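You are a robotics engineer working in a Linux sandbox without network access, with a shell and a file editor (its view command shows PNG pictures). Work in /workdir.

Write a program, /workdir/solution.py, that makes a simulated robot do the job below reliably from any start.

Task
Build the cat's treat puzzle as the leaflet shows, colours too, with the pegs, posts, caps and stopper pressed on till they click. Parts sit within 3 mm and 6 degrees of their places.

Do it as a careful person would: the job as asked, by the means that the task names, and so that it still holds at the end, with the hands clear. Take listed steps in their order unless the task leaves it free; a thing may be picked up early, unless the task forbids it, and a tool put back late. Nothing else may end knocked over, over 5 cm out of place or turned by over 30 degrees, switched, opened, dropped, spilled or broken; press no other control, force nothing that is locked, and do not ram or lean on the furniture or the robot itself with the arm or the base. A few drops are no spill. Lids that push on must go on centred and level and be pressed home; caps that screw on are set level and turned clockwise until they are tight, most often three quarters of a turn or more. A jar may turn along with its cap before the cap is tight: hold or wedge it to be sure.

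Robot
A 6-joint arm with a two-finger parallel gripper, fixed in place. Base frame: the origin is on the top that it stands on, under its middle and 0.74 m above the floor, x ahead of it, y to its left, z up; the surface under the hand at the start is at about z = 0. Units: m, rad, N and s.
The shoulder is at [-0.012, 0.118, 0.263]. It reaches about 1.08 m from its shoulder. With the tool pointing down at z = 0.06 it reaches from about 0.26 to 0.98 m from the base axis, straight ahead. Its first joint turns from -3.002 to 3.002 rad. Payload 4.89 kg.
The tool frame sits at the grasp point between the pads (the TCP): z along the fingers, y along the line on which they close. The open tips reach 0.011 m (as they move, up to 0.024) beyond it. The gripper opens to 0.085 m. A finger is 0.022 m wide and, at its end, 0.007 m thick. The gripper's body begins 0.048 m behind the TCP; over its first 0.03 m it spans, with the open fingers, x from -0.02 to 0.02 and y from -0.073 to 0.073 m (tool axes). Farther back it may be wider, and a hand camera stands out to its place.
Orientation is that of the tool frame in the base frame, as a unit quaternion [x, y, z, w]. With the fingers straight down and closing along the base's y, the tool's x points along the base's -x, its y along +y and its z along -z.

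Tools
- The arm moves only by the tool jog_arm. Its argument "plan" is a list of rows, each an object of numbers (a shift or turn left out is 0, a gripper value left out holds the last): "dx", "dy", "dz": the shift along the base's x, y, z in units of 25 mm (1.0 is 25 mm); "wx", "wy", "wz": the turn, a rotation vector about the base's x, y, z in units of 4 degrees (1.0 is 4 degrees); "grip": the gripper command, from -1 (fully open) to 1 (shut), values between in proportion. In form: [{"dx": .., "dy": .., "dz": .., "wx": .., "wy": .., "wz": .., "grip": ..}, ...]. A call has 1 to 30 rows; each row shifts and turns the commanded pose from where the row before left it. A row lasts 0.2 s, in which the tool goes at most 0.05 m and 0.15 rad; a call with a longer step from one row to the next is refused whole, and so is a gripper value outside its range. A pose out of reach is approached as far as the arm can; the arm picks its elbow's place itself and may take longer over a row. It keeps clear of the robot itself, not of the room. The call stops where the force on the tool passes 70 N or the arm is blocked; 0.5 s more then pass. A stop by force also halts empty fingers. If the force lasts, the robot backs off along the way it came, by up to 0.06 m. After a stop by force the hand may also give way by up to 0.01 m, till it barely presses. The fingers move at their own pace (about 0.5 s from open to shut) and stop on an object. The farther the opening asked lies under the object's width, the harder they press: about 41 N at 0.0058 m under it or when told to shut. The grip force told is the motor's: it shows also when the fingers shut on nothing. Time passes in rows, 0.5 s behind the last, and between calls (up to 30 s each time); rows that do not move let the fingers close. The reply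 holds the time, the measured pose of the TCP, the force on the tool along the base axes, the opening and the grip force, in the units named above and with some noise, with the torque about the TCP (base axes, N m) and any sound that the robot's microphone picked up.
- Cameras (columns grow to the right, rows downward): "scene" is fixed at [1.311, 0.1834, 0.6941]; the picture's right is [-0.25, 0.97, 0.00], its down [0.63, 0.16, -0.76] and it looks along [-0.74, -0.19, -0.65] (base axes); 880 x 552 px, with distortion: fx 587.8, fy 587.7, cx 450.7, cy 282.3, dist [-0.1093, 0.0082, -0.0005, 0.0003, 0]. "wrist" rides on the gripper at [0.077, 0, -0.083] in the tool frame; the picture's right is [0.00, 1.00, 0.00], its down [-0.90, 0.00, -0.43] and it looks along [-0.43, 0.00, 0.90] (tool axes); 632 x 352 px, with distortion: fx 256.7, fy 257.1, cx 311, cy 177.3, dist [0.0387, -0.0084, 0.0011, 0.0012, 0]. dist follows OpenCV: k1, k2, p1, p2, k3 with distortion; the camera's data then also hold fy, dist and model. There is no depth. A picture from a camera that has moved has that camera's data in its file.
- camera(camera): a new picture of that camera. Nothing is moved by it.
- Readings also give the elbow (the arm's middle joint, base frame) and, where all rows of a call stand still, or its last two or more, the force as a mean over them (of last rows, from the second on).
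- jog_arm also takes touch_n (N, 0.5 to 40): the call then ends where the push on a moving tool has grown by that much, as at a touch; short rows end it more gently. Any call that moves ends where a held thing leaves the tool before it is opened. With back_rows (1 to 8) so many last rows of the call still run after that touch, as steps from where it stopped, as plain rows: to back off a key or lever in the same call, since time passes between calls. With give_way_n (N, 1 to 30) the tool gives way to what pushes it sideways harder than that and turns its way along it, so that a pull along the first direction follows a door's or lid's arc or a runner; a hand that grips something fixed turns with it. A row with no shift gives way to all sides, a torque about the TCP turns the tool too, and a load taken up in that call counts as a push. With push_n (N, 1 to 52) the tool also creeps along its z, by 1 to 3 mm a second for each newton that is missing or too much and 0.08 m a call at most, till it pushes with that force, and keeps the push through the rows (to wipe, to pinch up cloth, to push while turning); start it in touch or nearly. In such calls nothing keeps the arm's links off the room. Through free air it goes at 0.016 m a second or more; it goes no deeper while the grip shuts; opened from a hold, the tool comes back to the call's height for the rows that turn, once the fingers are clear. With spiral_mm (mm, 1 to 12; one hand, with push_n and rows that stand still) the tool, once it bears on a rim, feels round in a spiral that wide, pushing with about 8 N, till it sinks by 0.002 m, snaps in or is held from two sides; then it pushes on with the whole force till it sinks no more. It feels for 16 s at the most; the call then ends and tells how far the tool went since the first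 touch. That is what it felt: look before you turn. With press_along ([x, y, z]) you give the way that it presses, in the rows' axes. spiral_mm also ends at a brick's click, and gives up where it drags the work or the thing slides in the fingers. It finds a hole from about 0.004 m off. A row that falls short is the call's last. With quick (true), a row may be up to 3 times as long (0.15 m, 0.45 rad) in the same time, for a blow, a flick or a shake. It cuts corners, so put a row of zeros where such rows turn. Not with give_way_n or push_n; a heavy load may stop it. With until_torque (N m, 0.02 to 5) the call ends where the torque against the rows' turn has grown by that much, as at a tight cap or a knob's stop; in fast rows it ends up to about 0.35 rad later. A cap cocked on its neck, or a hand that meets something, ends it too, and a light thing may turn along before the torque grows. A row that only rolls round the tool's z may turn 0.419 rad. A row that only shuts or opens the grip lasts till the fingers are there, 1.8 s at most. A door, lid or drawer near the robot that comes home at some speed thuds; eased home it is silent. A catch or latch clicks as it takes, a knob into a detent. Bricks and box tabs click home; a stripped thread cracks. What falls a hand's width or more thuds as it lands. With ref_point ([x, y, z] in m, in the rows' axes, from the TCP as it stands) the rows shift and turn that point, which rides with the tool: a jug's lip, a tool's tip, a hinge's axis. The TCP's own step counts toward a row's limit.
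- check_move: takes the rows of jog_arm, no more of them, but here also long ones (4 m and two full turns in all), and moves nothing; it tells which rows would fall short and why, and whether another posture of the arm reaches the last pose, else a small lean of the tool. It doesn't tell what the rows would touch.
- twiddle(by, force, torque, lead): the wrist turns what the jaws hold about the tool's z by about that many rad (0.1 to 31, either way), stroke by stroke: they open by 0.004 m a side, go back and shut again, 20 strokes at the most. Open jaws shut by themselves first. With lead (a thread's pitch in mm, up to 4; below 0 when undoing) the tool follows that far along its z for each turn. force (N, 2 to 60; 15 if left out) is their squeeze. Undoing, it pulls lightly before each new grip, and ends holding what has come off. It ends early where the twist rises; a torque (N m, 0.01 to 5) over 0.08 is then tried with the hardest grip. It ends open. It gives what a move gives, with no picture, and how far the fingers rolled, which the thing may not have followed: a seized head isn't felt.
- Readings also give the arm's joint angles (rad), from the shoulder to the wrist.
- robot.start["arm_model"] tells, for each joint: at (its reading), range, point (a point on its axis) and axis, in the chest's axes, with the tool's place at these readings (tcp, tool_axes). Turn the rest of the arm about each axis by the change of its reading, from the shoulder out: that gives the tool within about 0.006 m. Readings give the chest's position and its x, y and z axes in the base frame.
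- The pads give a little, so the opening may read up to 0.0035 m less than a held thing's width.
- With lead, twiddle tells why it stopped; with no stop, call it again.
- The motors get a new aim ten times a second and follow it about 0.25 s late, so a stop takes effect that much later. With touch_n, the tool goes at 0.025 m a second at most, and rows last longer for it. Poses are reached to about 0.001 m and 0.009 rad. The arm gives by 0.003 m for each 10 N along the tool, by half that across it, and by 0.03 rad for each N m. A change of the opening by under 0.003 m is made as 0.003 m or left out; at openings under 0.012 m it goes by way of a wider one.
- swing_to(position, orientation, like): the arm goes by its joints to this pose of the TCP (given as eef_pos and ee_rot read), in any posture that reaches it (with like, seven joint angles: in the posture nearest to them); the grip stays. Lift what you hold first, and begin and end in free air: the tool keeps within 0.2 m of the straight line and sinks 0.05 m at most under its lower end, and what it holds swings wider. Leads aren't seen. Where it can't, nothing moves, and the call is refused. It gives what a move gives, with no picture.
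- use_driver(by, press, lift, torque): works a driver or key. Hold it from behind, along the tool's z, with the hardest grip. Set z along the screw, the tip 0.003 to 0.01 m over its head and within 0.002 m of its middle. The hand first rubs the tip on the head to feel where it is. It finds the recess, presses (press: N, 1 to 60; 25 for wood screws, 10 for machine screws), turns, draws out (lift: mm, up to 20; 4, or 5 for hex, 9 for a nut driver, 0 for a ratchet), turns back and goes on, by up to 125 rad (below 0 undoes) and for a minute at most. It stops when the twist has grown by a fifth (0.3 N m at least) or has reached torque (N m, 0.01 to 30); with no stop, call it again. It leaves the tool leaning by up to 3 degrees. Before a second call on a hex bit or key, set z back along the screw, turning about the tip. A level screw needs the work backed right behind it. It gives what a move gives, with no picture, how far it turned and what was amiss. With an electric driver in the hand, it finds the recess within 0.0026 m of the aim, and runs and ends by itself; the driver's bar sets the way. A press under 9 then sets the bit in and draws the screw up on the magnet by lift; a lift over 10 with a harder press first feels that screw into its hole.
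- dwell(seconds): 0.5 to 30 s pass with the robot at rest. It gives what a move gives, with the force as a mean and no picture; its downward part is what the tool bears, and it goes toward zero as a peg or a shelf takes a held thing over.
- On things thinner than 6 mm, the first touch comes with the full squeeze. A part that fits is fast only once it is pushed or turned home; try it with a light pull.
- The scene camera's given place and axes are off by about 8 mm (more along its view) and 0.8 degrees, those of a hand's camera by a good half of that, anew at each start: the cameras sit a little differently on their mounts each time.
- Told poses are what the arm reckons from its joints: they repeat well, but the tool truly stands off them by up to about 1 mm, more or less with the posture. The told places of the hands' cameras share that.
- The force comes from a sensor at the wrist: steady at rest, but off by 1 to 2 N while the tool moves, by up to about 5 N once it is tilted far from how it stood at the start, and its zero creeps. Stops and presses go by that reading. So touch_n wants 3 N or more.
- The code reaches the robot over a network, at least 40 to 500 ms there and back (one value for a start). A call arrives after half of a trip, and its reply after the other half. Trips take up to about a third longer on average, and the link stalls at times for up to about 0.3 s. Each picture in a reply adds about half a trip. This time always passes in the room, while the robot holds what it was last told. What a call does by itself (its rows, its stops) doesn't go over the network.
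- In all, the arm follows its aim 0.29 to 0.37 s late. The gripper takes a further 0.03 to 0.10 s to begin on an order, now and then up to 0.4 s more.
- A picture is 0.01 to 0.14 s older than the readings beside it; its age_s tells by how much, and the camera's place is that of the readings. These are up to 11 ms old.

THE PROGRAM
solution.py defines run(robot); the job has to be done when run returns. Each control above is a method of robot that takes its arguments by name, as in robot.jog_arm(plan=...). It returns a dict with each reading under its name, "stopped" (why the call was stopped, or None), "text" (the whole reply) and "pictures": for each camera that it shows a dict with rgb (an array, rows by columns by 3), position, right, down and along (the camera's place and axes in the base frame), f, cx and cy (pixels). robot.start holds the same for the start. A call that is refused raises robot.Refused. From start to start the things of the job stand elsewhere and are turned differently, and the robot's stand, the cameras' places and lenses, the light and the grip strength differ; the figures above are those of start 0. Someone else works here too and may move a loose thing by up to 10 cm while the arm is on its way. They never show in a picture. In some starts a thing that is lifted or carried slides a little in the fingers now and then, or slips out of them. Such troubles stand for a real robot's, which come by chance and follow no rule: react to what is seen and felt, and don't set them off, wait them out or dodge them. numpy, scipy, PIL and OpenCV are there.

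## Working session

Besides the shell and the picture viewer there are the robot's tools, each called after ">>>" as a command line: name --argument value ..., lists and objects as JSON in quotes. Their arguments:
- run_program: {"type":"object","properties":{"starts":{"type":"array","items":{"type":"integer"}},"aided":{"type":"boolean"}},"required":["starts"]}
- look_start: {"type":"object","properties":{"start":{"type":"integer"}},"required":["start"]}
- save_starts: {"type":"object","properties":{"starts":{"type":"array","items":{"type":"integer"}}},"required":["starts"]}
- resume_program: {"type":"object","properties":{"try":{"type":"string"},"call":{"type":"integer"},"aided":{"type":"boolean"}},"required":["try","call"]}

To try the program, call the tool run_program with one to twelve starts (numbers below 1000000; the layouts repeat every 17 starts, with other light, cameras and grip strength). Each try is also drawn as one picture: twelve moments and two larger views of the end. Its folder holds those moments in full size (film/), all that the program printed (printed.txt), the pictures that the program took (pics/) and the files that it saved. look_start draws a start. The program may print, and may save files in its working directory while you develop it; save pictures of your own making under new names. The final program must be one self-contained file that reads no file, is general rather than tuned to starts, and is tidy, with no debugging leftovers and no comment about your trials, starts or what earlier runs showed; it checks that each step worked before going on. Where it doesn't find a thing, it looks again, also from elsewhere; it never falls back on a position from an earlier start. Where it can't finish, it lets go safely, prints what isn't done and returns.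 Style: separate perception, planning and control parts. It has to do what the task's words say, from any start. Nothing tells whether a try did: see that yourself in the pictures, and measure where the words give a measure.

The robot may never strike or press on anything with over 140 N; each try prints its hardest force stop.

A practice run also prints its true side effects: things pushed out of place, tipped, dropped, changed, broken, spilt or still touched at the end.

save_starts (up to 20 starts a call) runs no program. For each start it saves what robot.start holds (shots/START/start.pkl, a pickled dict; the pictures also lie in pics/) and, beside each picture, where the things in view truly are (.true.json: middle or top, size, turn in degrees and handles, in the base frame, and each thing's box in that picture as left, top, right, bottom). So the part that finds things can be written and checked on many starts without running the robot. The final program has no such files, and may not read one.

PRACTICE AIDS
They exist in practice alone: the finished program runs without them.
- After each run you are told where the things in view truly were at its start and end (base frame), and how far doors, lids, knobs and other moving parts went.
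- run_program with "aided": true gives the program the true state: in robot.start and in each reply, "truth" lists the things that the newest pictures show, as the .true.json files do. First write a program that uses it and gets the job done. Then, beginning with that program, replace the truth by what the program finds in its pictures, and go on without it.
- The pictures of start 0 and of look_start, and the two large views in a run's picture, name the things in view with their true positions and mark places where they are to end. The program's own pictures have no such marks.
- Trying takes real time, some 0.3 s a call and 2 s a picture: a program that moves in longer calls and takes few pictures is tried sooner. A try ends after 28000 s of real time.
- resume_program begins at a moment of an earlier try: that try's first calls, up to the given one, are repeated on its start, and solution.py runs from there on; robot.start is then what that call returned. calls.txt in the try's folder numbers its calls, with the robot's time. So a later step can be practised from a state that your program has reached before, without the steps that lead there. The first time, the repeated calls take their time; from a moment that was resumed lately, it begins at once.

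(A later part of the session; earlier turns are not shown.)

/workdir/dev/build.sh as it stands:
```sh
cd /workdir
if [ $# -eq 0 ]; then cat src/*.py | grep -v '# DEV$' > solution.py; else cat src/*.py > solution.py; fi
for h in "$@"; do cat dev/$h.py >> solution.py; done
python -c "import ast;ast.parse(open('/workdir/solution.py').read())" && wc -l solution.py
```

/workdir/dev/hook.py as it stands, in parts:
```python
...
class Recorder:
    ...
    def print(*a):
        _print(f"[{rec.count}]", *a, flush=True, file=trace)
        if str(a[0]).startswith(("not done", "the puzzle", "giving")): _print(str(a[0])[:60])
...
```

```bash
cd /workdir && sed -n 1900,2400p solution.py
```

```text
            stops.append(stop)
            turns.append(stop.tool[:3, :3])
    return sorted(stops, key=lambda stop: stop.cost)


def plan_presses(room, start, part):
    """Tool poses in which the shut fingertips stand on the middle of a seated part; the best come first."""
    top = apply(part.pose, Z * part.shape.high[2])
    yaws = yaw_of(part.pose) + np.arange(0, 360, 15) * DEG
    tools = np.array([pose(top + Z * tip_reach(0), tool_rotation(yaw)) for yaw in yaws])
    costs = stop_costs(room, Relief(room.things, top[None]), tools + pose(-2 * MM * Z) - np.eye(4), 0.0, [(0.0, 0.0)])[0]
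    costs += trip_costs(room, start, tools, 0.03) + (0 if part.shape.is_round else np.abs(np.cos(yaws - yaws[0])))
    return tools[np.argsort(costs)[:np.isfinite(costs).sum()]]


def plan_shoves(room, start, tray, part):
    """Pairs of tool poses between which the shut fingertips push a tray away from a part beside it; the best come first."""
    beside = to_local(tray.pose, part.centre)
    axis = (np.abs(beside) - TRAY.high)[:2].argmax()
    out, along = tray.pose[:3, axis] * np.sign(beside[axis]), tray.pose[:3, 1 - axis]
    rest = [t for t in room.things if t is not tray]
    around = Relief([t for t in rest if t is not part and not tray.bears(t)], tray.centre[None])
    if not around.clears(apply(tray.pose, TRAY.surface * (1, 1, 0.4)) - 1.3 * SHOVE * out).all():
        return []
    ways, costs = [], []
    for aside, clear, turn, lean in itertools.product(range(-40, 41, 10), (16, 20, 26), range(4), range(-30, 31, 15)):
        R = tool_rotation(yaw_of(tray.pose) + turn * np.pi / 2) @ rot(Y * lean * DEG)
        edge = tray.centre + out * TRAY.high[axis] + along * aside * MM - R[:, 2] * tip_reach(0)
        ways.append((pose(edge + out * clear * MM, R), pose(edge + out * (11 * MM - SHOVE), R)))
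        costs.append(0.04 * abs(aside))
    ways = np.array(ways)
    for tools, things in ((ways[:, 0], room.things), (ways[:, 1], rest)):
        costs = costs + stop_costs(room, Relief(things, tools[:, :3, 3]), tools, 0.0, [(0.0, 0.0)])[0]
        costs += trip_costs(room, start, tools)
    return ways[np.argsort(costs)[:np.isfinite(costs).sum()]]


def centred(load, pinch):
    """A part's pose in the tool frame once the pads have drawn it into their middle."""
    middle = (np.array(pinch.low) + pinch.high) / 2 * MM
    R = swing(load.pose[:3, :3] @ pinch.line, Y) @ load.pose[:3, :3]
    return pose(apply(load.pose, middle) * (1, 0, 1) - R @ middle, R)


# ======================================================================================
# Control: the arm, the fingers and the cameras
# ======================================================================================

STILL = {"dx": 0.0}
STIFFNESS = 3000.0              # of the arm against a push from below, N/m


class Setback(Exception):
    """A step did not work and has to be planned anew."""


class NoWay(Setback):
    """The arm has no clear way to any of the poses that it was offered."""


class Hand:
    """Moves the arm and the fingers, takes pictures, and keeps the newest readings."""

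    def __init__(self, robot):
        self.robot = robot
        self.arm = Arm(robot.start["arm_model"], np.array(robot.start["chest position"]))
        self.wrist_camera, self.scene_camera = Camera(), Camera()
        self.clicked = False
        self._note(robot.start)
        self.idle_force = self.force

    def _note(self, reply):
        self.reply = reply
        self.tool = pose(reply["eef_pos"], Rotation.from_quat(reply["ee_rot"]).as_matrix())
        self.opening = round(reply["width"], 4)
        self.force = np.array(reply["mean force"] if "mean force" in reply else reply["ft_force"])
        self.squeeze = reply["finger_force"]
        self.clicked = self.clicked or "snap" in str(reply.get("heard"))

    def _rows(self, legs):
        rows, last = [], self.tool
        for leg in legs:
            rows += [STILL] * (2 if rows else 0)
            for T in leg:
                step = np.r_[(T[:3, 3] - last[:3, 3]) / 0.025, rotvec(T[:3, :3] @ last[:3, :3].T) / (4 * DEG)]
                rows.append(dict(zip(("dx", "dy", "dz", "wx", "wy", "wz"), step.tolist())))
                last = T
        return rows

    def _jog(self, rows, per_call=30, **options):
        """Runs rows; tells whether they all ran."""
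        for first in range(0, len(rows), per_call):
            try:
                self._note(self.robot.jog_arm(plan=rows[first:first + per_call], **options))
            except self.robot.Refused as refusal:
                raise Setback(f"a move was refused ({refusal})") from None
            if self.reply["stopped"]:
                return False
        return True

    def _line(self, goal, step):
        """Poses on the straight way to a goal, at most a step apart."""
        shift, turn = goal[:3, 3] - self.tool[:3, 3], rotvec(goal[:3, :3] @ self.tool[:3, :3].T)
        count = int(np.ceil(max(np.linalg.norm(shift) / step, np.linalg.norm(turn) / (10 * step), 1)))
        shares = np.arange(1, count + 1) / count
        return [pose(self.tool[:3, 3] + t * shift, rot(t * turn) @ self.tool[:3, :3]) for t in shares]

    def can_follow(self, poses):
        picks = np.unique(np.r_[np.linspace(0, len(poses) - 1, 26).round(), max(len(poses) - 2, 0)].astype(int))
        try:
            return not self.robot.check_move(plan=self._rows([[poses[k] for k in picks]])).get("would fall short")
        except self.robot.Refused:
            return True

    def follow(self, legs):
        """Runs through free air along legs of poses, pausing at the corners between them."""
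        if not self._jog(self._rows(legs) + [STILL]):
            raise Setback(f"a move was stopped ({self.reply['stopped']})")
        if legs and gap(self.tool, legs[-1][-1])[0] > 0.03:
            raise Setback("a move fell short")

    def creep(self, way):
        """Follows poses slowly, ready to stop at a light touch; tells whether it got through. The calls are short since
        the force's zero drifts as the hand tilts."""
        return self._jog(self._rows([way]) + [STILL], 12, touch_n=4.5)

    def withdraw(self, height):
        """Goes straight up, gently at first."""
        first = min(height, 0.016)
        leg = self._line(shifted(self.tool, Z * first), 0.004)
        self.follow([leg + glide(leg[-1], shifted(leg[-1], Z * (height - first)))])

    def feel(self, goal, force, step=0.005):
        """Goes straight toward a pose until it is there or something pushes back; tells whether something did."""
        return not self._jog(self._rows([self._line(goal, step)]), touch_n=force)

    def tap(self, over, depth, force):
        """Rises, moves to a pose and goes down from there by some depth, or until something pushes back."""
        way = [shifted(self.tool, Z * (over[2, 3] - self.tool[2, 3]) * share) for share in (0.5, 1)]
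        self._jog(self._rows([way, [over]]) + [STILL])
        self.feel(shifted(self.tool, -depth * Z), force, 2.5 * MM)

    def settle(self, goal, point=np.zeros(3)):
        """Corrects the pose in free air until a point of the tool is where it would be in a goal pose."""
        if gap(self.tool, goal)[1] > 0.4 * DEG:
            self._jog(self._rows([self._line(goal, 0.005)]) + [STILL])
        for _ in range(2):
            error = apply(goal, point) - apply(self.tool, point)
            if np.abs(error[:2]).max() > 0.6 * MM or abs(error[2]) > 2 * MM:
                self._jog(self._rows([self._line(shifted(self.tool, error), 0.005)]) + [STILL])
        if np.linalg.norm(apply(goal, point) - apply(self.tool, point)) > 4 * MM:
            raise Setback("the hand does not get to its place")
        self.idle_force = self.force

    def push(self, force, rows=8, **options):
        self._jog([STILL] * rows, push_n=force, press_along=[0, 0, -1], **options)

    def relax(self):
        """Rises until the hand no longer presses down."""
        for _ in range(4):
            load = self.force[2] - self.idle_force[2]
            if load < 3:
                return
            self._jog(self._rows([self._line(shifted(self.tool, Z * max((load - 1) / STIFFNESS, MM)), 0.004)]) + [STILL])

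    def set_opening(self, opening):
        if abs(opening - self.opening) > 1.5 * MM:
            self._jog([{"grip": float(np.clip(1 - 2 * opening / WIDE, -1, 1))}])

    def wrist_view(self):
        return View(self.robot.camera(camera="wrist")["pictures"]["wrist"], self.wrist_camera, self.tool, self.opening)

    def scene_view(self):
        return View(self.robot.camera(camera="scene")["pictures"]["scene"], self.scene_camera)


class Pilot:
    """Takes the hand, with what it carries, from place to place."""

    def __init__(self, hand, table):
        self.hand, self.table = hand, table
        self.load = self.pinch = None           # the held part, in the tool frame, and how it is held

    def room(self, *without):
        return Room(self.hand.arm, [t for t in self.table.parts + self.table.slabs if t not in without])

    def rise(self):
        height = CRUISE - lowest_point(self.hand.tool, self.hand.opening, self.load)
        if height > 3 * MM:
            self.hand.withdraw(height)

    def check_load(self):
        """Notes it if the held part has left the fingers."""
        if self.load and self.hand.opening < self.pinch.width * MM - 5 * MM:
            print(f"the {self.load.shape.name} has slipped out")
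            self.table.lose(Thing(self.load.shape, self.hand.tool @ self.load.pose))
            self.load = None

    def look_at_load(self):
        """Fits the held part to a new view; gives the view and how far the part is from where it was thought to be."""
        view = self.hand.wrist_view()
        self.check_load()
        if not self.load:
            raise Setback("the hand is empty")
        before, now = self.load, fit_load(self.load, view)
        self.load = now if now.score > LOST else before
        return view, (np.linalg.norm(self.load.centre - before.centre), gap(self.load.pose, before.pose)[1])

    def is_feasible(self, room, way):
        """Has the robot check a way that comes near to the arm's limits."""
        return room.arm_room(way).min() > 0.04 or self.hand.can_follow(way)

    def carry(self, options, ends):
        """Takes the held part to the first of some options that there is a way to, if possible low."""
        hand, room = self.hand, self.room()
        for option in options[:4]:
            goal, onward = ends(option)
            way = plan_carry(room, hand.tool, goal, hand.opening, self.load)
            if way and self.is_feasible(room, way + [onward]):
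                if hand.creep(way):
                    return option
                hand.withdraw(0.03)
                self.look_at_load()
                raise Setback("the carried part met something")
        return self.go(options, ends)

    def go(self, options, ends=lambda T: (T, T), opening=None):
        """Goes to the first of some options that there is a clear way to, feeling its way down; gives that option.
        Each option has two ends: the pose to go to, and one under it that the arm has to reach afterward."""
        hand, room = self.hand, self.room()
        self.rise()
        for option in itertools.islice(options, 20):
            goal, onward = ends(option)
            if opening:
                hand.set_opening(opening(option))
                self.rise()
            above = over_parts(goal, hand.opening, self.load)
            legs = plan_path(room, hand.tool, above, hand.opening, self.load)
            if legs is not None and self.is_feasible(room, [T for leg in legs for T in leg] + [goal, onward]):
                hand.follow(legs)
                if above[2, 3] > goal[2, 3] + MM and hand.feel(goal, 8):
                    raise Setback(f"the way down was stopped ({hand.reply['stopped']})")
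                return option
        raise NoWay("there is no clear way for the arm")

    def look(self, eyes, points, yaws=None):
        """A list with the view of some points from the best of some places; empty if the arm gets to none."""
        self.rise()
        if not self.load:
            self.hand.set_opening(WIDE)
        try:
            self.go(view_poses(self.room(), self.hand.tool, eyes, points, yaws))
        except Setback as setback:
            return []
        return [self.hand.wrist_view()]

    def look_round(self, point, count, hiding):
        """Near views of a point from several sides."""
        views = []
        for _ in range(count):
            views += self.look(eyes_round(point, hiding, [v.eye for v in views]), square_grid(0.03, 0.03) + point)
        return views

    def look_over(self, frame, sides=((-1, -1), (-1, 1), (1, 1), (1, -1))):
        """Views that together cover an area somewhat larger than a tray."""
        sides = [np.r_[side, 0] for side in sides]
        first = np.argmin([np.linalg.norm(apply(frame, side * 0.1) - self.hand.tool[:3, 3]) for side in sides])
        views = []
        for side in sides[first:] + sides[:first]:
            eye = apply(frame, side * (0.08, 0.11, 0) + 0.25 * Z)
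            views += self.look(eyes_near(eye), apply(frame, square_grid(0.12, 0.06) + side * (0.03, 0.05, 0)))
        return views


# ======================================================================================
# Control: looking for things, and keeping track of them
# ======================================================================================

HIGH = 0.49                     # a height of the wrist camera at which the hand clears everything on the table


class Surveyor:
    def __init__(self, pilot):
        self.pilot, self.hand, self.table = pilot, pilot.hand, pilot.table
        self.leaflet_in_scene = None
        self.vain_hunts = []                    # the kinds of part that were looked for everywhere, once for each time

    def survey(self):
        """Finds all things; gives the leaflet's steps."""
        hand = self.hand
        hand.follow([glide(hand.tool, shifted(hand.tool, Z * max(HIGH - 0.09 - hand.tool[2, 3], 0.01)))])
        high, near = self.retried(self.calibrate)
        steps = leaflet_steps(*self.read_leaflet())
        self.map_parts(high, near)
        return steps

    @staticmethod
    def retried(action, times=4):
        for _ in range(times - 1):
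            try:
                return action()
            except Setback as setback:
                print(f"{setback}; looking again")
        return action()

    def look_down(self, point, yaws=None):
        return self.pilot.look(eyes_near(np.r_[point[:2], HIGH]), square_grid(0.15, 0.15) + point * (1, 1, 0), yaws)

    def ring_views(self):
        spots = apply(self.table.board.pose, [(-0.3, -0.1, 0), (-0.3, 0.25, 0), (0.3, 0.25, 0), (0.3, -0.1, 0)])
        return [view for spot in spots for view in self.look_down(spot)]

    def board_guesses(self):
        if self.table.board:
            yield self.table.board.centre
        for guess in find_slab(BOARD, [self.hand.scene_view()], np.array([0.35, 0]), 0.8, count=12)[:3]:
            yield guess.centre
        for bearing in np.array([0, -40, 40, -80, 80, -110, 110]) * DEG:
            yield 0.6 * np.array([np.cos(bearing), np.sin(bearing), 0])

    def spot_board(self):
        """Finds the board from high above; gives that view."""
        for guess in self.board_guesses():
            for view in self.look_down(guess):
                best = find_slab(BOARD, [view], guess, 0.3)[0]
                if best.score > (0.35 if self.table.seated else 0.45):
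                    self.table.board = Thing(BOARD, levelled(best.pose))
                    return view
        raise Setback("the board was not found")

    def calibrate_on(self, views):
        board = calibrate(self.hand.wrist_camera, views, levelled(self.table.board.pose))
        self.table.board = board
        checks = [judged(BOARD, board.pose, [view], self.table.besides(board)) for view in views]
        if len(views) < 3 or any(check.score < 0.4 and check.seen > 150 for check in checks):
            raise Setback("the views of the board disagree")

    def calibrate(self):
        """Finds the board, the leaflet and how the wrist camera sits; gives the high and the near views."""
        hand, table = self.hand, self.table
        hand.wrist_camera = Camera()
        high = [self.spot_board()]
        yaw, way = lean_and_yaw(hand.tool[:3, :3])[1], np.sign(hand.arm.solve([hand.tool])[1][0, 5])
        turns = yaw + way * np.array([75, 150, 225]) * DEG
        for turn in turns:
            high += self.look_down(table.board.centre + rot(Z * turn) @ (-0.08, 0, 0), turn + np.array([0, -0.4, 0.4]))
        self.calibrate_on(high)
        if not table.leaflet:
            self.find_leaflet(high)
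        near = []
        for (x, y, z), turn in zip(((-0.12, -0.03, 0.215), (0, -0.07, 0.24), (0.12, -0.03, 0.215)), turns[::-1] - 0.5 * way):
            points = apply(table.board.pose, square_grid(0.06, 0.06) + (x * 0.6, 0, 0.02))
            near += self.pilot.look(eyes_near(apply(table.board.pose, (x, y, z))), points, turn + np.array([0, -0.4, 0.4]))
        self.calibrate_on(high + near)
        return high, near

    def leaflet_guesses(self, views):
        board = self.table.board
        guesses = find_slab(LEAFLET, [self.hand.scene_view()], board.centre, 0.45, others=[board])[:2]
        guesses += find_slab(LEAFLET, views, board.centre, 0.45, others=[board])[:2] if views else []
        yield from sorted(guesses, key=lambda guess: -guess.score)
        yield from find_slab(LEAFLET, views + self.ring_views(), board.centre, 0.55, others=[board])[:4]

    def face_leaflet(self, guess):
        """Fits the leaflet to a view of its face; gives that view, or None if it does not show the leaflet."""
        for view in self.pilot.look(eyes_near(apply(guess, (0, -0.2, HIGH))), apply(guess, LEAFLET.surface[::260])):
            best = self.leaflet_near(guess, view, 0.09, 12)
            if best.score > 0.45:
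                self.table.leaflet = best
                return view
        return None

    def find_leaflet(self, views):
        for guess in self.leaflet_guesses(views):
            view = self.face_leaflet(guess.pose)
            if view:
                self.leaflet_in_scene = self.leaflet_near(self.table.leaflet.pose, self.hand.scene_view(), 0.06, 28)
                balance_white(view.camera, [view], self.table.leaflet)
                return
        raise Setback("the leaflet was not found")

    @staticmethod
    def leaflet_near(guess, view, reach, degrees):
        yaws = yaw_of(guess) + np.arange(-degrees, degrees + 1, 4) * DEG
        return find_slab(LEAFLET, [view], guess[:3, 3], reach, yaws, count=4)[0]

    def watch_leaflet(self):
        """Finds the leaflet anew if the fixed camera shows that it has moved."""
        scene, before = self.hand.scene_view(), self.leaflet_in_scene
        here = fit(LEAFLET, before.pose, [scene], stiffness((3, 3, 1), (0.2, 0.2, 1)))
        if here.score < 0.45:
            now = self.leaflet_near(before.pose, scene, 0.13, 28)
            if now.score > max(here.score + 0.15, 0.45) and gap(now.pose, before.pose)[0] > 0.012:
                self.table.leaflet.pose = levelled(now.pose @ inverse(before.pose) @ self.table.leaflet.pose)
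                self.leaflet_in_scene = now
                self.face_leaflet(self.table.leaflet.pose)

    def read_leaflet(self):
        for distance, aside, lift in ((0.17, 0, 0.7), (0.2, -0.4, 1.2), (0.2, 0.4, 1.2), (0.26, 0, 0.4), (0.15, 0, 1.5)):
            plan = plan_pose(self.table.leaflet)
            eye = plan[:3, 3] + distance * unit(plan[:3, 2] + aside * plan[:3, 0] + lift * Z)
            for view in self.pilot.look(eyes_near(eye), apply(plan, square_grid(0.05, 0.05))):
                colours = read_plan(view, self.table.leaflet)
                if colours:
                    return colours
            self.find_leaflet([])
        raise Setback("the leaflet could not be read")

    def tray_guesses(self, views):
        yaws = np.arange(0, 180, 4) * DEG
        for extra in (lambda: [], self.ring_views):
            views = views + extra()
            for first, last in ((0, 1), (0, 1), (1, 3)):
                yield from find_slab(TRAY, views, self.table.board.centre, 0.5, yaws, self.table.slabs)[first:last]

    def map_parts(self, high, near):
        """Finds the trays, and the loose parts on and beside them."""
        table, views = self.table, list(near)
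        table.trays, table.loose = [], []
        for guess in self.tray_guesses(high):
            if any(np.linalg.norm(guess.centre - tray.centre) < 0.15 for tray in table.trays):
                continue
            over = self.pilot.look_over(guess.pose)
            if over:
                tray = find_slab(TRAY, over, guess.centre, 0.06, yaw_of(guess.pose) + np.arange(-8, 9, 4) * DEG, count=4)[0]
                views += over
                table.trays += [tray] * (tray.score > 0.4)
            if len(table.trays) == 2:
                break
        high.clear()
        centres = [apply(slab.pose, (x, y, 0))
                   for slab in (table.board, *table.trays) for x in (-0.07, 0.07) for y in (-0.08, 0.08)]
        table.search(views, tiles_near(centres, 0.15), list(KIT))

    def resurvey(self):
        """Finds the board, the trays and the loose parts anew."""
        high = [self.spot_board()]
        for side in (-0.15, 0.15):
            high += self.look_down(apply(self.table.board.pose, (side, 0, 0)))
        self.track(self.table.board, high)
        self.map_parts(high, [])

    def track(self, slab, views, others=()):
        """Fits the board or a tray to new views; tells whether it is still about where it was."""
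        others, before = self.table.besides(slab) + list(others), levelled(slab.pose)
        prior = stiffness((1.5, 1.5, 0.15), (0.03, 0.03, 0.6))
        now = fit(slab.shape, before, views, prior, others, (7, 5, 3, 2, 1.5))
        if now.score < 0.5 and now.seen > 30:
            for view in views:
                view.disregard([], [])
            turned, shifts = [before @ flat_pose(0, 0, 0, turn * DEG) for turn in range(-8, 9)], square_grid(0.03, 0.002)
            guesses = peaks(sweep(slab.shape, turned, shifts, views, 2.5), turned, shifts, 4, 0.004)
            far = max((fit(slab.shape, T, views, prior, others) for _, T in guesses), key=lambda t: t.evidence)
            if far.score > max(now.score + 0.15, 0.5):
                for part in [t for t in self.table.loose if slab.bears(t)]:
                    part.pose = far.pose @ inverse(before) @ part.pose
                now = far
        if now.score > 0.4:
            slab.pose = now.pose
        return now.score > 0.35 or now.seen < 60

    def refresh(self, views, point, target=None):
        """Fits what lies round a point to new views, and drops the parts that are gone from there; gives their kinds."""
        table, gone = self.table, []
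        for slab in (table.board, *table.trays):
            if slab.distance(point[None])[0] < 0.06 and not self.track(slab, views):
                print(f"the {slab.shape.name} has moved")
                self.resurvey()
                raise Setback("things have been moved")
        for part in [t for t in table.loose if np.linalg.norm(t.centre - point) < 0.1]:
            showing = views_of(part.centre, views)
            if len(showing) < 2 and part is not target:
                continue
            now = table.refined(part.shape, part.pose, showing, table.besides(part))
            if now.score > (LIKELY if part is target else SURE):
                part.pose, part.score = now.pose, now.score
            elif part is target or now.score < LOST and now.seen > 80:
                table.lose(part)
                gone.append(part.shape)
        return gone

    def examine(self, part):
        """Looks closely at a part and round it; gives the views, or None if it is not there."""
        table = self.table
        views = self.pilot.look_round(part.centre, 2 if part.tilt < 5 * DEG else 3, table.besides(part))
        gone = self.refresh(views, part.centre, part)
        known = list(table.loose)
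        if gone:
            table.search(views, tiles_near([part.centre], 0.1), gone)
        for found in [t for t in table.loose if t not in known and t.shape is part.shape]:
            if part not in table.loose and found.score > SURE and np.linalg.norm(found.centre - part.centre) < 0.03:
                part.pose, part.score = found.pose, found.score
                table.loose[table.loose.index(found)] = part
        return views if part in table.loose else None

    def hunt(self, shape):
        """Looks for a missing part: first where one was lost and round the trays, then farther and farther away."""
        table = self.table
        if self.vain_hunts.count(shape) > 1:
            return False
        origin = table.last_seen.get(shape, table.board.centre) * (1, 1, 0)
```

```bash
cd /workdir && sed -n 2400,2840p solution.py
```

```text
        origin = table.last_seen.get(shape, table.board.centre) * (1, 1, 0)
        around = [spot for spot in apply(levelled(table.board.pose), lattice((-0.55, -0.3, 0), (0.55, 0.3, 0), 0.26))
                  if 0.2 < np.linalg.norm(spot[:2] - self.hand.arm.shoulder[:2]) < 1.0
                  and table.leaflet.distance(spot[None])[0] > 0.03 and np.linalg.norm(spot - origin) > 0.03]
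        likely = np.array([origin] + [tray.centre for tray in table.trays])
        around.sort(key=lambda spot: np.linalg.norm(likely - spot, axis=1).min() + 0.3 * np.linalg.norm(spot - origin))
        for spot in [origin] + around:
            known = list(table.loose)
            views = self.pilot.look_over(flat_pose(*spot, yaw_of(table.board.pose) + len(self.vain_hunts) * np.pi / 4))
            self.refresh(views, spot)
            table.search(views, tiles_near([spot], 0.15), [shape], aloft=True)
            for attempt in range(4):
                found = [t for t in table.loose if t.shape is shape and t not in known]
                if found and (attempt == 3 or self.examine(found[0])):
                    return True
        self.vain_hunts.append(shape)
        return False

    def find_spots(self, point):
        """Free spots on the trays, those on the nearer tray first."""
        spots = []
        for tray in sorted(self.table.trays, key=lambda tray: np.linalg.norm(tray.centre - point)):
            views = self.pilot.look_over(tray.pose, ((0, -1), (0, 1))) if len(spots) < 2 else []
            spots += free_spots(self.table, tray, views) if views else []
        return spots


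# ======================================================================================
# Control: building
# ======================================================================================

CLEAR_OF_HOLE = 0.018           # the height over a hole's mouth from which the hand takes a last look
TIP_PUSHES = (25, 38, 52)       # N
GRIP_PUSHES = (0.35, 0.62, 0.78)    # as shares of the grip's force; a part slides between the pads under a harder push
TAPS = np.array([(2, 0), (-2, 0), (1, 1.7), (-1, -1.7), (-1, 1.7), (1, -1.7), (4, 0), (-4, 0), (3, 1.7), (-3, -1.7),
                 (3, -1.7), (-3, 1.7)]) * MM        # along the pads and across them


class Builder:
    def __init__(self, robot):
        self.table, self.hand = Table(), Hand(robot)
        self.pilot = Pilot(self.hand, self.table)
        self.surveyor = Surveyor(self.pilot)
        self.places = []
        self.latched = set()                    # the places at which a part has clicked
        self.stuck = set()                      # those at which pressing did not get it home
        self.spots = []                         # free spots for putting the held part down
        self.vain_grips = []                    # the tool poses in which taking a part has failed
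        self.setbacks = 0                       # since the last part went home
        self.parkings = 0                       # likewise
        self.shoves = 0
        self.misses = 0                         # vain tries to seat the held part
        self.sure_hold = True                   # whether it is known how the held part sits; if not, it is put down
        self.in_doubt = False                   # whether setbacks suggest that things no longer lie as they were seen

    def is_done(self, place):
        return place in self.table.seated and (place in self.latched or not place.clicks)

    def build(self):
        steps = self.surveyor.survey()
        self.places = [place for step in steps for place in step]
        for _ in range(3):
            for step in steps:
                self.do_step(step)
            self.surveyor.retried(self.inspect)
            if all(map(self.is_done, self.places)):
                return

    def do_step(self, step):
        self.setbacks, self.parkings, self.vain_grips = 0, 0, []
        for _ in range(10 + 10 * len(step)):
            todo = [place for place in step if not self.is_done(place) and set(place.bases) <= set(self.table.seated)]
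            if not todo and not self.pilot.load or self.setbacks > 7:
                break
            try:
                unlatched = [place for place in todo if place in self.table.seated]
                if self.pilot.load:
                    self.deliver(todo)
                elif unlatched:
                    self.press_home(unlatched[0])
                elif not self.fetch(todo):
                    break
            except Setback as setback:
                print(f"setback: {setback}")
                self.setbacks += 1
                self.in_doubt |= self.setbacks % 4 == 3
                self.pilot.check_load()
        self.let_go()

    # ---- taking a part

    def fetch(self, places):
        """Takes a part for one of some places, or one that is in its way; tells whether there is any to take."""
        table, shapes = self.table, list(dict.fromkeys(place.shape for place in places))
        self.pilot.rise()
        self.surveyor.watch_leaflet()
        if self.in_doubt and self.setbacks:
            self.in_doubt = False
            self.surveyor.resurvey()
        for shape in [s for s in table.last_seen if table.missing(s) > 0]:
            self.surveyor.hunt(shape)
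            table.last_seen.pop(shape)
        if not any(t.shape in shapes for t in table.loose) and not any(self.surveyor.hunt(shape) for shape in shapes):
            return False
        parts = [t for t in table.loose if t.shape in shapes]
        parts.sort(key=lambda t: (t.tilt < 15 * DEG, -t.pose[2, 3] // 0.008, np.linalg.norm(t.centre - table.board.centre)))
        first, neighbours = self.setbacks // 2 % len(parts), self.neighbours(parts, places)
        blockers = [t for place in places for t in table.in_the_way(place) if t not in parts]
        if self.take_any(blockers + neighbours * (self.parkings % 5 == 4), []) \
                or self.take_any(parts[first:] + parts[:first], places) \
                or any(self.shove(tray, part) for tray in table.trays for part in parts if part in table.loose) \
                or self.take_any(blockers + parts, [], makeshift_grasps) or self.take_any(neighbours, []):
            return True
        raise Setback("no part can be taken as things lie")

    def neighbours(self, parts, places):
        """The other loose parts that lie nearest to some parts or places."""
        points = [t.centre for t in parts] + [self.table.home(place).centre for place in places]
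        distances = {t: t.distance(np.array(points)).min() for t in self.table.loose if t not in parts}
        return [t for t in sorted(distances, key=distances.get) if distances[t] < 0.1][:3]

    def shove(self, tray, part):
        """Pushes a tray a little away from a part that lies close beside it; tells whether there is a way to."""
        hand, pilot = self.hand, self.pilot
        if self.shoves > 1 or tray.bears(part) or part.distance(apply(tray.pose, TRAY.surface)).min() > 0.025:
            return False
        pilot.rise()
        hand.set_opening(0)
        ways = plan_shoves(pilot.room(), hand.tool, tray, part)
        try:
            start, end = pilot.go(ways, lambda way: (shifted(way[0], 0.03 * Z), way[1]))
        except NoWay:
            return False
        hand.settle(shifted(start, 0.03 * Z))
        if hand.feel(start, 4):
            raise Setback("the fingers did not get down beside the tray")
        self.shoves += 1
        hand.feel(end, 25, 3 * MM)
        hand.feel(shifted(hand.tool, unit((start - end)[:3, 3]) * 5 * MM), 25)
        self.surveyor.resurvey()
        return True

    def take_any(self, parts, places, repertoire=usual_grasps):
        return any(part in self.table.loose and self.take(part, places, repertoire) for part in parts)

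    def take(self, part, places, repertoire):
        """Picks a part up so that it can be seated, or else put down better; tells whether there is a way to."""
        table, views = self.table, self.surveyor.examine(part)
        if views is None:
            raise Setback(f"the {part.shape.name} is not where it was")
        for place in places:
            if place.shape is part.shape and place not in self.stuck and self.sits_in(part, place):
                table.loose.remove(part)
                table.seated.append(place)
                return True
        self.spots, self.sure_hold = [], table.knows_attitude(part) and repertoire is usual_grasps
        if self.sure_hold and self.take_for(part, home_goals(table, part, places), views, repertoire):
            return True
        self.spots = self.surveyor.find_spots(part.centre)
        return self.take_for(part, parking_goals(part.shape, self.spots, part.tilt + 10 * DEG), views, repertoire)

    def take_for(self, part, goals, views, repertoire):
        """Picks a part up so that it can be left at one of some goals; tells whether there is a way to."""
        stops = varied(plan_pickups(self.pilot.room(part), self.hand.tool, part, goals, repertoire), self.vain_grips)
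        try:
            stop = self.pilot.go(stops, lambda stop: (stop.hover, stop.tool), lambda stop: stop.opening)
        except NoWay:
            return False
        try:
            self.close_on(part, stop, views)
        except Setback:
            self.vain_grips.append(stop.tool)
            raise
        return True

    def close_on(self, part, stop, views):
        """From over a part: takes a last look, goes down round it, grips it and lifts it."""
        table, hand, shape = self.table, self.hand, part.shape
        hand.settle(stop.hover)
        view, others = hand.wrist_view(), table.besides(part)
        now = table.settled(shape, stop.part.pose, views + [view] * 2, others, (4, 3, 2, 1.5))
        last = judged(shape, now.pose, [view], others, shaded=True)
        if last.score < LOST and last.seen > 30 or np.linalg.norm(now.centre - stop.part.centre) > 4 * MM:
            raise Setback(f"the {shape.name} has moved")
        tool = shifted(stop.tool, (now.centre - stop.part.centre) * (1, 1, 0))
        hand.settle(shifted(tool, Z * (hand.tool[2, 3] - tool[2, 3])), Z * tip_reach(stop.opening))
        aim = shifted(hand.tool, Z * (tool[2, 3] - hand.tool[2, 3]))
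        touched = hand.feel(shifted(aim, 6 * MM * Z), 5) or hand.feel(aim, 4, 2 * MM)
        if hand.tool[2, 3] > aim[2, 3] + 2.5 * MM:
            raise Setback(f"the fingers did not get down round the {shape.name}")
        if touched:
            hand.withdraw(2 * MM)
        hand.set_opening(0)
        if not -4.5 * MM < hand.opening - stop.pinch.width * MM < 1.5 * MM:
            hand.set_opening(stop.opening)
            raise Setback(f"the fingers did not get hold of the {shape.name}")
        table.loose.remove(part)
        load = Thing(shape, inverse(hand.tool) @ now.pose)
        self.pilot.load, self.pilot.pinch, self.misses = Thing(shape, centred(load, stop.pinch)), stop.pinch, 0

    # ---- setting a part down

    def deliver(self, places):
        """Seats the held part in one of some places, or else puts it down where it can be taken better."""
        pilot, places = self.pilot, places if self.sure_hold else []
        goals = home_goals(self.table, pilot.load, places)
        stops = list(itertools.islice(plan_deliveries(pilot.room(), self.hand.tool, pilot.load, pilot.pinch, goals), 12))
        if (self.misses == 3 or not stops) and self.park(places):
            return
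        if not stops:
            raise Setback(f"there is no room to set the {pilot.load.shape.name} down")
        first = 2 * self.misses % len(stops)
        self.seat(stops[first:] + stops[:first])

    def seat(self, stops):
        table, hand, pilot = self.table, self.hand, self.pilot

        def ends(stop):
            return shifted(stop.tool, Z * (stop.goal.place.depth * MM + CLEAR_OF_HOLE)), stop.tool

        try:
            stop = pilot.carry(stops, ends) if self.misses < 2 else pilot.go(stops, ends)
        except Setback:
            self.misses += 1
            raise
        place, spin = stop.goal.place, inverse(table.board.pose) @ stop.goal.pose
        hand.settle(ends(stop)[0])
        view, (slid, swung) = pilot.look_at_load()
        if not self.surveyor.track(table.board, [view], [Thing(place.shape, hand.tool @ pilot.load.pose)]):
            self.surveyor.resurvey()
            raise Setback("the board has been moved")
        home = table.board.pose @ spin
        if slid > 3 * MM or swung > 3 * DEG or gap(home, stop.goal.pose)[0] > 3 * MM:
            return
        self.misses += 1
        self.insert(place, home)
        self.release(stop.opening, stop.hover[2, 3] - stop.tool[2, 3])
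        table.seated.append(place)
        self.stuck.discard(place)
        if hand.clicked and place.clicks:
            self.latched.add(place)
        else:
            self.verify(place, [hand.wrist_view()])
        self.setbacks = self.parkings = 0

    def insert(self, place, home):
        """Lowers the held part into its hole, feels for the hole if it meets the rim, and pushes it home."""
        hand, held, is_peg = self.hand, self.pilot.load.pose, place.shape in PEGS.values()
        tool = home @ inverse(held)

        def height():
            return (hand.tool @ held)[2, 3] - home[2, 3]

        def descend(to, force, step):
            return hand.feel(shifted(hand.tool, Z * (to - height())), force, step)

        hand.clicked = False
        hand.settle(shifted(tool, Z * height()), held[:3, 3])
        if not descend(place.depth * MM + 4 * MM, 5, 5 * MM):
            descend(-4 * MM, 11 if is_peg else 4, 2 * MM)
        found = height() < place.catch * MM
        if not found and height() < place.depth * MM + 6 * MM:
            found = self.tap_for_hole(tool, place) if is_peg else self.circle_for_hole(tool, place)
        self.pilot.check_load()
        if not found or not self.pilot.load:
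            hand.relax()
            raise Setback(f"the {place.shape.name} did not go into its place")
        for share in GRIP_PUSHES if place.clicks else GRIP_PUSHES[:1]:
            if not hand.clicked and height() > -3 * MM:
                hand.push(share * hand.squeeze)

    def circle_for_hole(self, home, place):
        """Rubs the held part round on the rim of its hole; home is the hand's pose with the part in place."""
        hand, rim = self.hand, self.hand.tool[2, 3]
        hand.push(10, 5, spiral_mm=4)
        return hand.tool[2, 3] < max(home[2, 3] + place.catch * MM, rim - place.depth * MM + 2.5 * MM)

    def tap_for_hole(self, home, place):
        """Sets a peg down here and there round its hole, since rubbing would swing it between the pads."""
        hand, across = self.hand, unit(home[:3, 1] * (1, 1, 0))
        over, taps = shifted(home, Z * (hand.tool[2, 3] - home[2, 3] + 8 * MM)), [(hand.tool[2, 3], np.zeros(3))]
        for offset in TAPS @ (np.cross(across, Z), across):
            hand.tap(shifted(over, offset), 0.016, 11)
            taps.append((hand.tool[2, 3], offset))
            (lowest, best), highest = min(taps, key=lambda tap: tap[0]), max(height for height, _ in taps)
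            if hand.clicked or lowest < max(home[2, 3] + place.catch * MM, highest - 4 * MM):
                if best is not offset:
                    hand.tap(shifted(over, best), 0.016, 11)
                return hand.tool[2, 3] < lowest + 2 * MM
        return False

    def release(self, opening, rise):
        self.hand.relax()
        self.hand.set_opening(opening)
        self.pilot.load = None
        self.hand.withdraw(rise)

    def sits_in(self, part, place):
        home = self.table.board.pose @ place.pose
        turned = 0 if part.shape.is_round else abs(wrap(2 * (yaw_of(part.pose) - yaw_of(home)))) / 2
        offset = part.centre - apply(home, part.shape.centre)
        slack = place.catch / 3.6 if place.clicks else 0.65
        return (np.hypot(*offset[:2]) < max(2, 1.7 * slack) * MM and -2.5 * MM < offset[2] < 3.5 * slack * MM
                and max(part.tilt, turned) < max(4.5, 3.3 * slack) * DEG)

    def verify(self, place, views):
        """Makes sure that a part sits in its place; if it does not, it counts as loose again."""
        table, home = self.table, self.table.board.pose @ place.pose
        others = [t for t in table.besides(None) if not np.allclose(t.pose, home)]

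        def best_fit(views):
            return max((fit(place.shape, shifted(home, Z * rise), views, LOOSE, others, (6, 4, 3, 2, 1.5))
                        for rise in (0, place.depth * MM / 2, place.depth * MM)), key=lambda t: t.score)

        part = best_fit(views) if len(views) > 2 else \
            fit(place.shape, home, views, stiffness((0.3, 0.3, 0.2), (0.5, 0.5, 0.5)), others, (3, 2, 1.5), shaded=True)
        if part.score < LIKELY or not self.sits_in(part, place):
            views = self.pilot.look_round(part.centre, 3, others)
            self.surveyor.refresh(views, part.centre)
            home = table.board.pose @ place.pose
            part = best_fit(views)
        if part.score > LOST and self.sits_in(part, place):
            return
        table.seated.remove(place)
        self.latched.discard(place)
        if part.score > LIKELY:
            table.loose.append(part)
        else:
            self.table.lose(part)
        raise Setback(f"{place} does not sit right")

    def press_home(self, place):
        """Presses a seated part with the shut fingertips until it clicks."""
        table, hand, pilot = self.table, self.hand, self.pilot
        pilot.rise()
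        hand.set_opening(0)
        others = [table.home(other) for other in table.seated if other is not place] + table.loose + table.slabs
        tools = plan_presses(Room(hand.arm, others), hand.tool, table.home(place))
        tool = pilot.go(tools, lambda T: (shifted(T, Z * CLEAR_OF_HOLE), T))
        before = table.board.pose
        hand.settle(shifted(tool, Z * CLEAR_OF_HOLE))
        if not self.surveyor.track(table.board, [hand.wrist_view()]):
            self.surveyor.resurvey()
            raise Setback("the board has been moved")
        tool = table.board.pose @ inverse(before) @ tool
        hand.settle(shifted(tool, Z * CLEAR_OF_HOLE), Z * tip_reach(0))
        hand.clicked = False
        touched = hand.feel(shifted(hand.tool, Z * (tool[2, 3] - hand.tool[2, 3] - 4 * MM)), 4, 2 * MM)
        for force in TIP_PUSHES if touched else ():
            if not hand.clicked and -3 * MM < hand.tool[2, 3] - tool[2, 3] < (place.catch + 1) * MM:
                hand.push(force, 10)
        is_home = hand.clicked or touched and abs(hand.tool[2, 3] - tool[2, 3]) < 2 * MM
        hand.relax()
        hand.withdraw(0.025)
        if not hand.clicked:
            self.verify(place, [hand.wrist_view()])
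        if is_home:
            self.latched.add(place)
            return
        self.stuck.add(place)
        table.seated.remove(place)
        table.loose.append(table.home(place))
        raise Setback(f"{place} did not click")

    def park(self, places=()):
        """Puts the held part down on a tray, if possible so that it can be taken for one of some places; tells whether
        there is a way to."""
        hand, pilot, shape = self.hand, self.pilot, self.pilot.load.shape
        self.spots = self.spots or self.surveyor.find_spots(hand.tool[:3, 3])
        homes = home_goals(self.table, pilot.load, places)
        stops = plan_parkings(pilot.room(), hand.tool, pilot.load, pilot.pinch, self.spots, homes)
        if not stops:
            return False
        stop = pilot.carry(stops, lambda stop: (shifted(stop.tool, 0.025 * Z), stop.tool))
        hand.settle(shifted(stop.tool, 0.025 * Z))
        slid, swung = pilot.look_at_load()[1]
        if slid > 3 * MM or swung > 6 * DEG:
            return True
        if not hand.feel(shifted(hand.tool, -0.02 * Z), 4):
            hand.feel(shifted(hand.tool, -0.01 * Z), 3, 1.5 * MM)
        part = Thing(shape, hand.tool @ pilot.load.pose)
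        self.table.loose.append(part)
        if self.sure_hold:
            self.table.laid.append(part.pose)
        self.release(stop.opening, stop.hover[2, 3] - stop.tool[2, 3])
        self.spots = []
        self.parkings += 1
        return True

    def let_go(self):
        """Leaves the hand empty: the held part goes on a tray, or failing that on whatever is under it."""
        for _ in range(3):
            try:
                if self.pilot.load:
                    self.park()
            except Setback as setback:
                print(f"setback: {setback}")
                self.pilot.check_load()
        if self.pilot.load:
            self.hand.feel(shifted(self.hand.tool, -Z * lowest_point(self.hand.tool, self.hand.opening, self.pilot.load)), 4)
            self.table.lose(Thing(self.pilot.load.shape, self.hand.tool @ self.pilot.load.pose))
            self.release(self.hand.opening + 0.01, 0.03)

    # ---- the end

    def inspect(self):
        """Looks over the board; whatever no longer sits in its place counts as loose again."""
        table = self.table
        views = self.pilot.look_over(levelled(table.board.pose) @ flat_pose(0, 0, 0.03, np.pi / 2))
        self.surveyor.refresh(views, table.board.centre)
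        covered = {base for place in table.seated for base in place.bases}
        for place in [p for p in table.seated if p not in self.latched | covered]:
            try:
                self.verify(place, views_of(table.home(place).centre, views))
            except Setback as setback:
                print(f"setback: {setback}")

    def finish(self):
        """Lets go, takes the hand clear, and tells what is not done."""
        try:
            self.let_go()
            self.hand.withdraw(max(0.25 - self.hand.tool[2, 3], 0.01))
            self.hand.set_opening(WIDE)
        except Setback as setback:
            print(f"setback: {setback}")
        undone = [place for place in self.places if not self.is_done(place)]
        for place in undone:
            print(f"not done: {place}" + (" has not clicked" if place in self.table.seated else ""))
        if not undone:
            print("the puzzle is built" if self.places else "not done: nothing is built")


def run(robot):
    builder = Builder(robot)
    try:
        builder.build()
    except Setback as setback:
        print(f"giving up: {setback}")
    finally:
        builder.finish()
```

```bash
cd /workdir; echo ----; grep -n -B3 -A3 'except Setback as setback:' src/60_control.py; echo ---; grep -c '# DEV$' src/*.py; grep -n -E "as (setback|refusal)" solution.py
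```

```text
----
211-            self.hand.set_opening(WIDE)
212-        try:
213-            self.go(view_poses(self.room(), self.hand.tool, eyes, points, yaws))
214:        except Setback as setback:
215-            print("      no view:", setback)  # DEV
216-            return []
217-        return [self.hand.wrist_view()]
---
src/00_geometry.py:0
src/10_models.py:0
src/20_vision.py:0
src/30_finding.py:1
src/40_motion.py:0
src/50_grasps.py:0
src/60_control.py:4
src/70_survey.py:11
src/80_build.py:18
1994:            except self.robot.Refused as refusal:
2152:        except Setback as setback:
2201:            except Setback as setback:
2482:            except Setback as setback:
2795:            except Setback as setback:
2814:            except Setback as setback:
2823:        except Setback as setback:
2836:    except Setback as setback:
```

```bash
cd /workdir && python - <<'E'
p='src/60_control.py'
s=open(p).read()
old='''        except Setback as setback:
            print("      no view:", setback)  # DEV
            return []
'''
assert s.count(old)==1
open(p,'w').write(s.replace(old,'''        except Setback:
            return []
'''))
E
sh dev/build.sh && python dev/lint.py && grep -n -E "open\(|pickle|truth|DEV|np\.load|imwrite|savez|time\.sleep|start[0-9]" solution.py; cp -r src dev/src_025; cp solution.py dev/solution_025.py; md5sum solution.py; df -h /workdir | tail -1
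```

```text
2839 solution.py
undefined []
attrs []
unused ['run']
long []
1b1a2343337353073391fbb7f9d8d56b  solution.py
/dev/vda        252G  9.2G   73G  12% /
```

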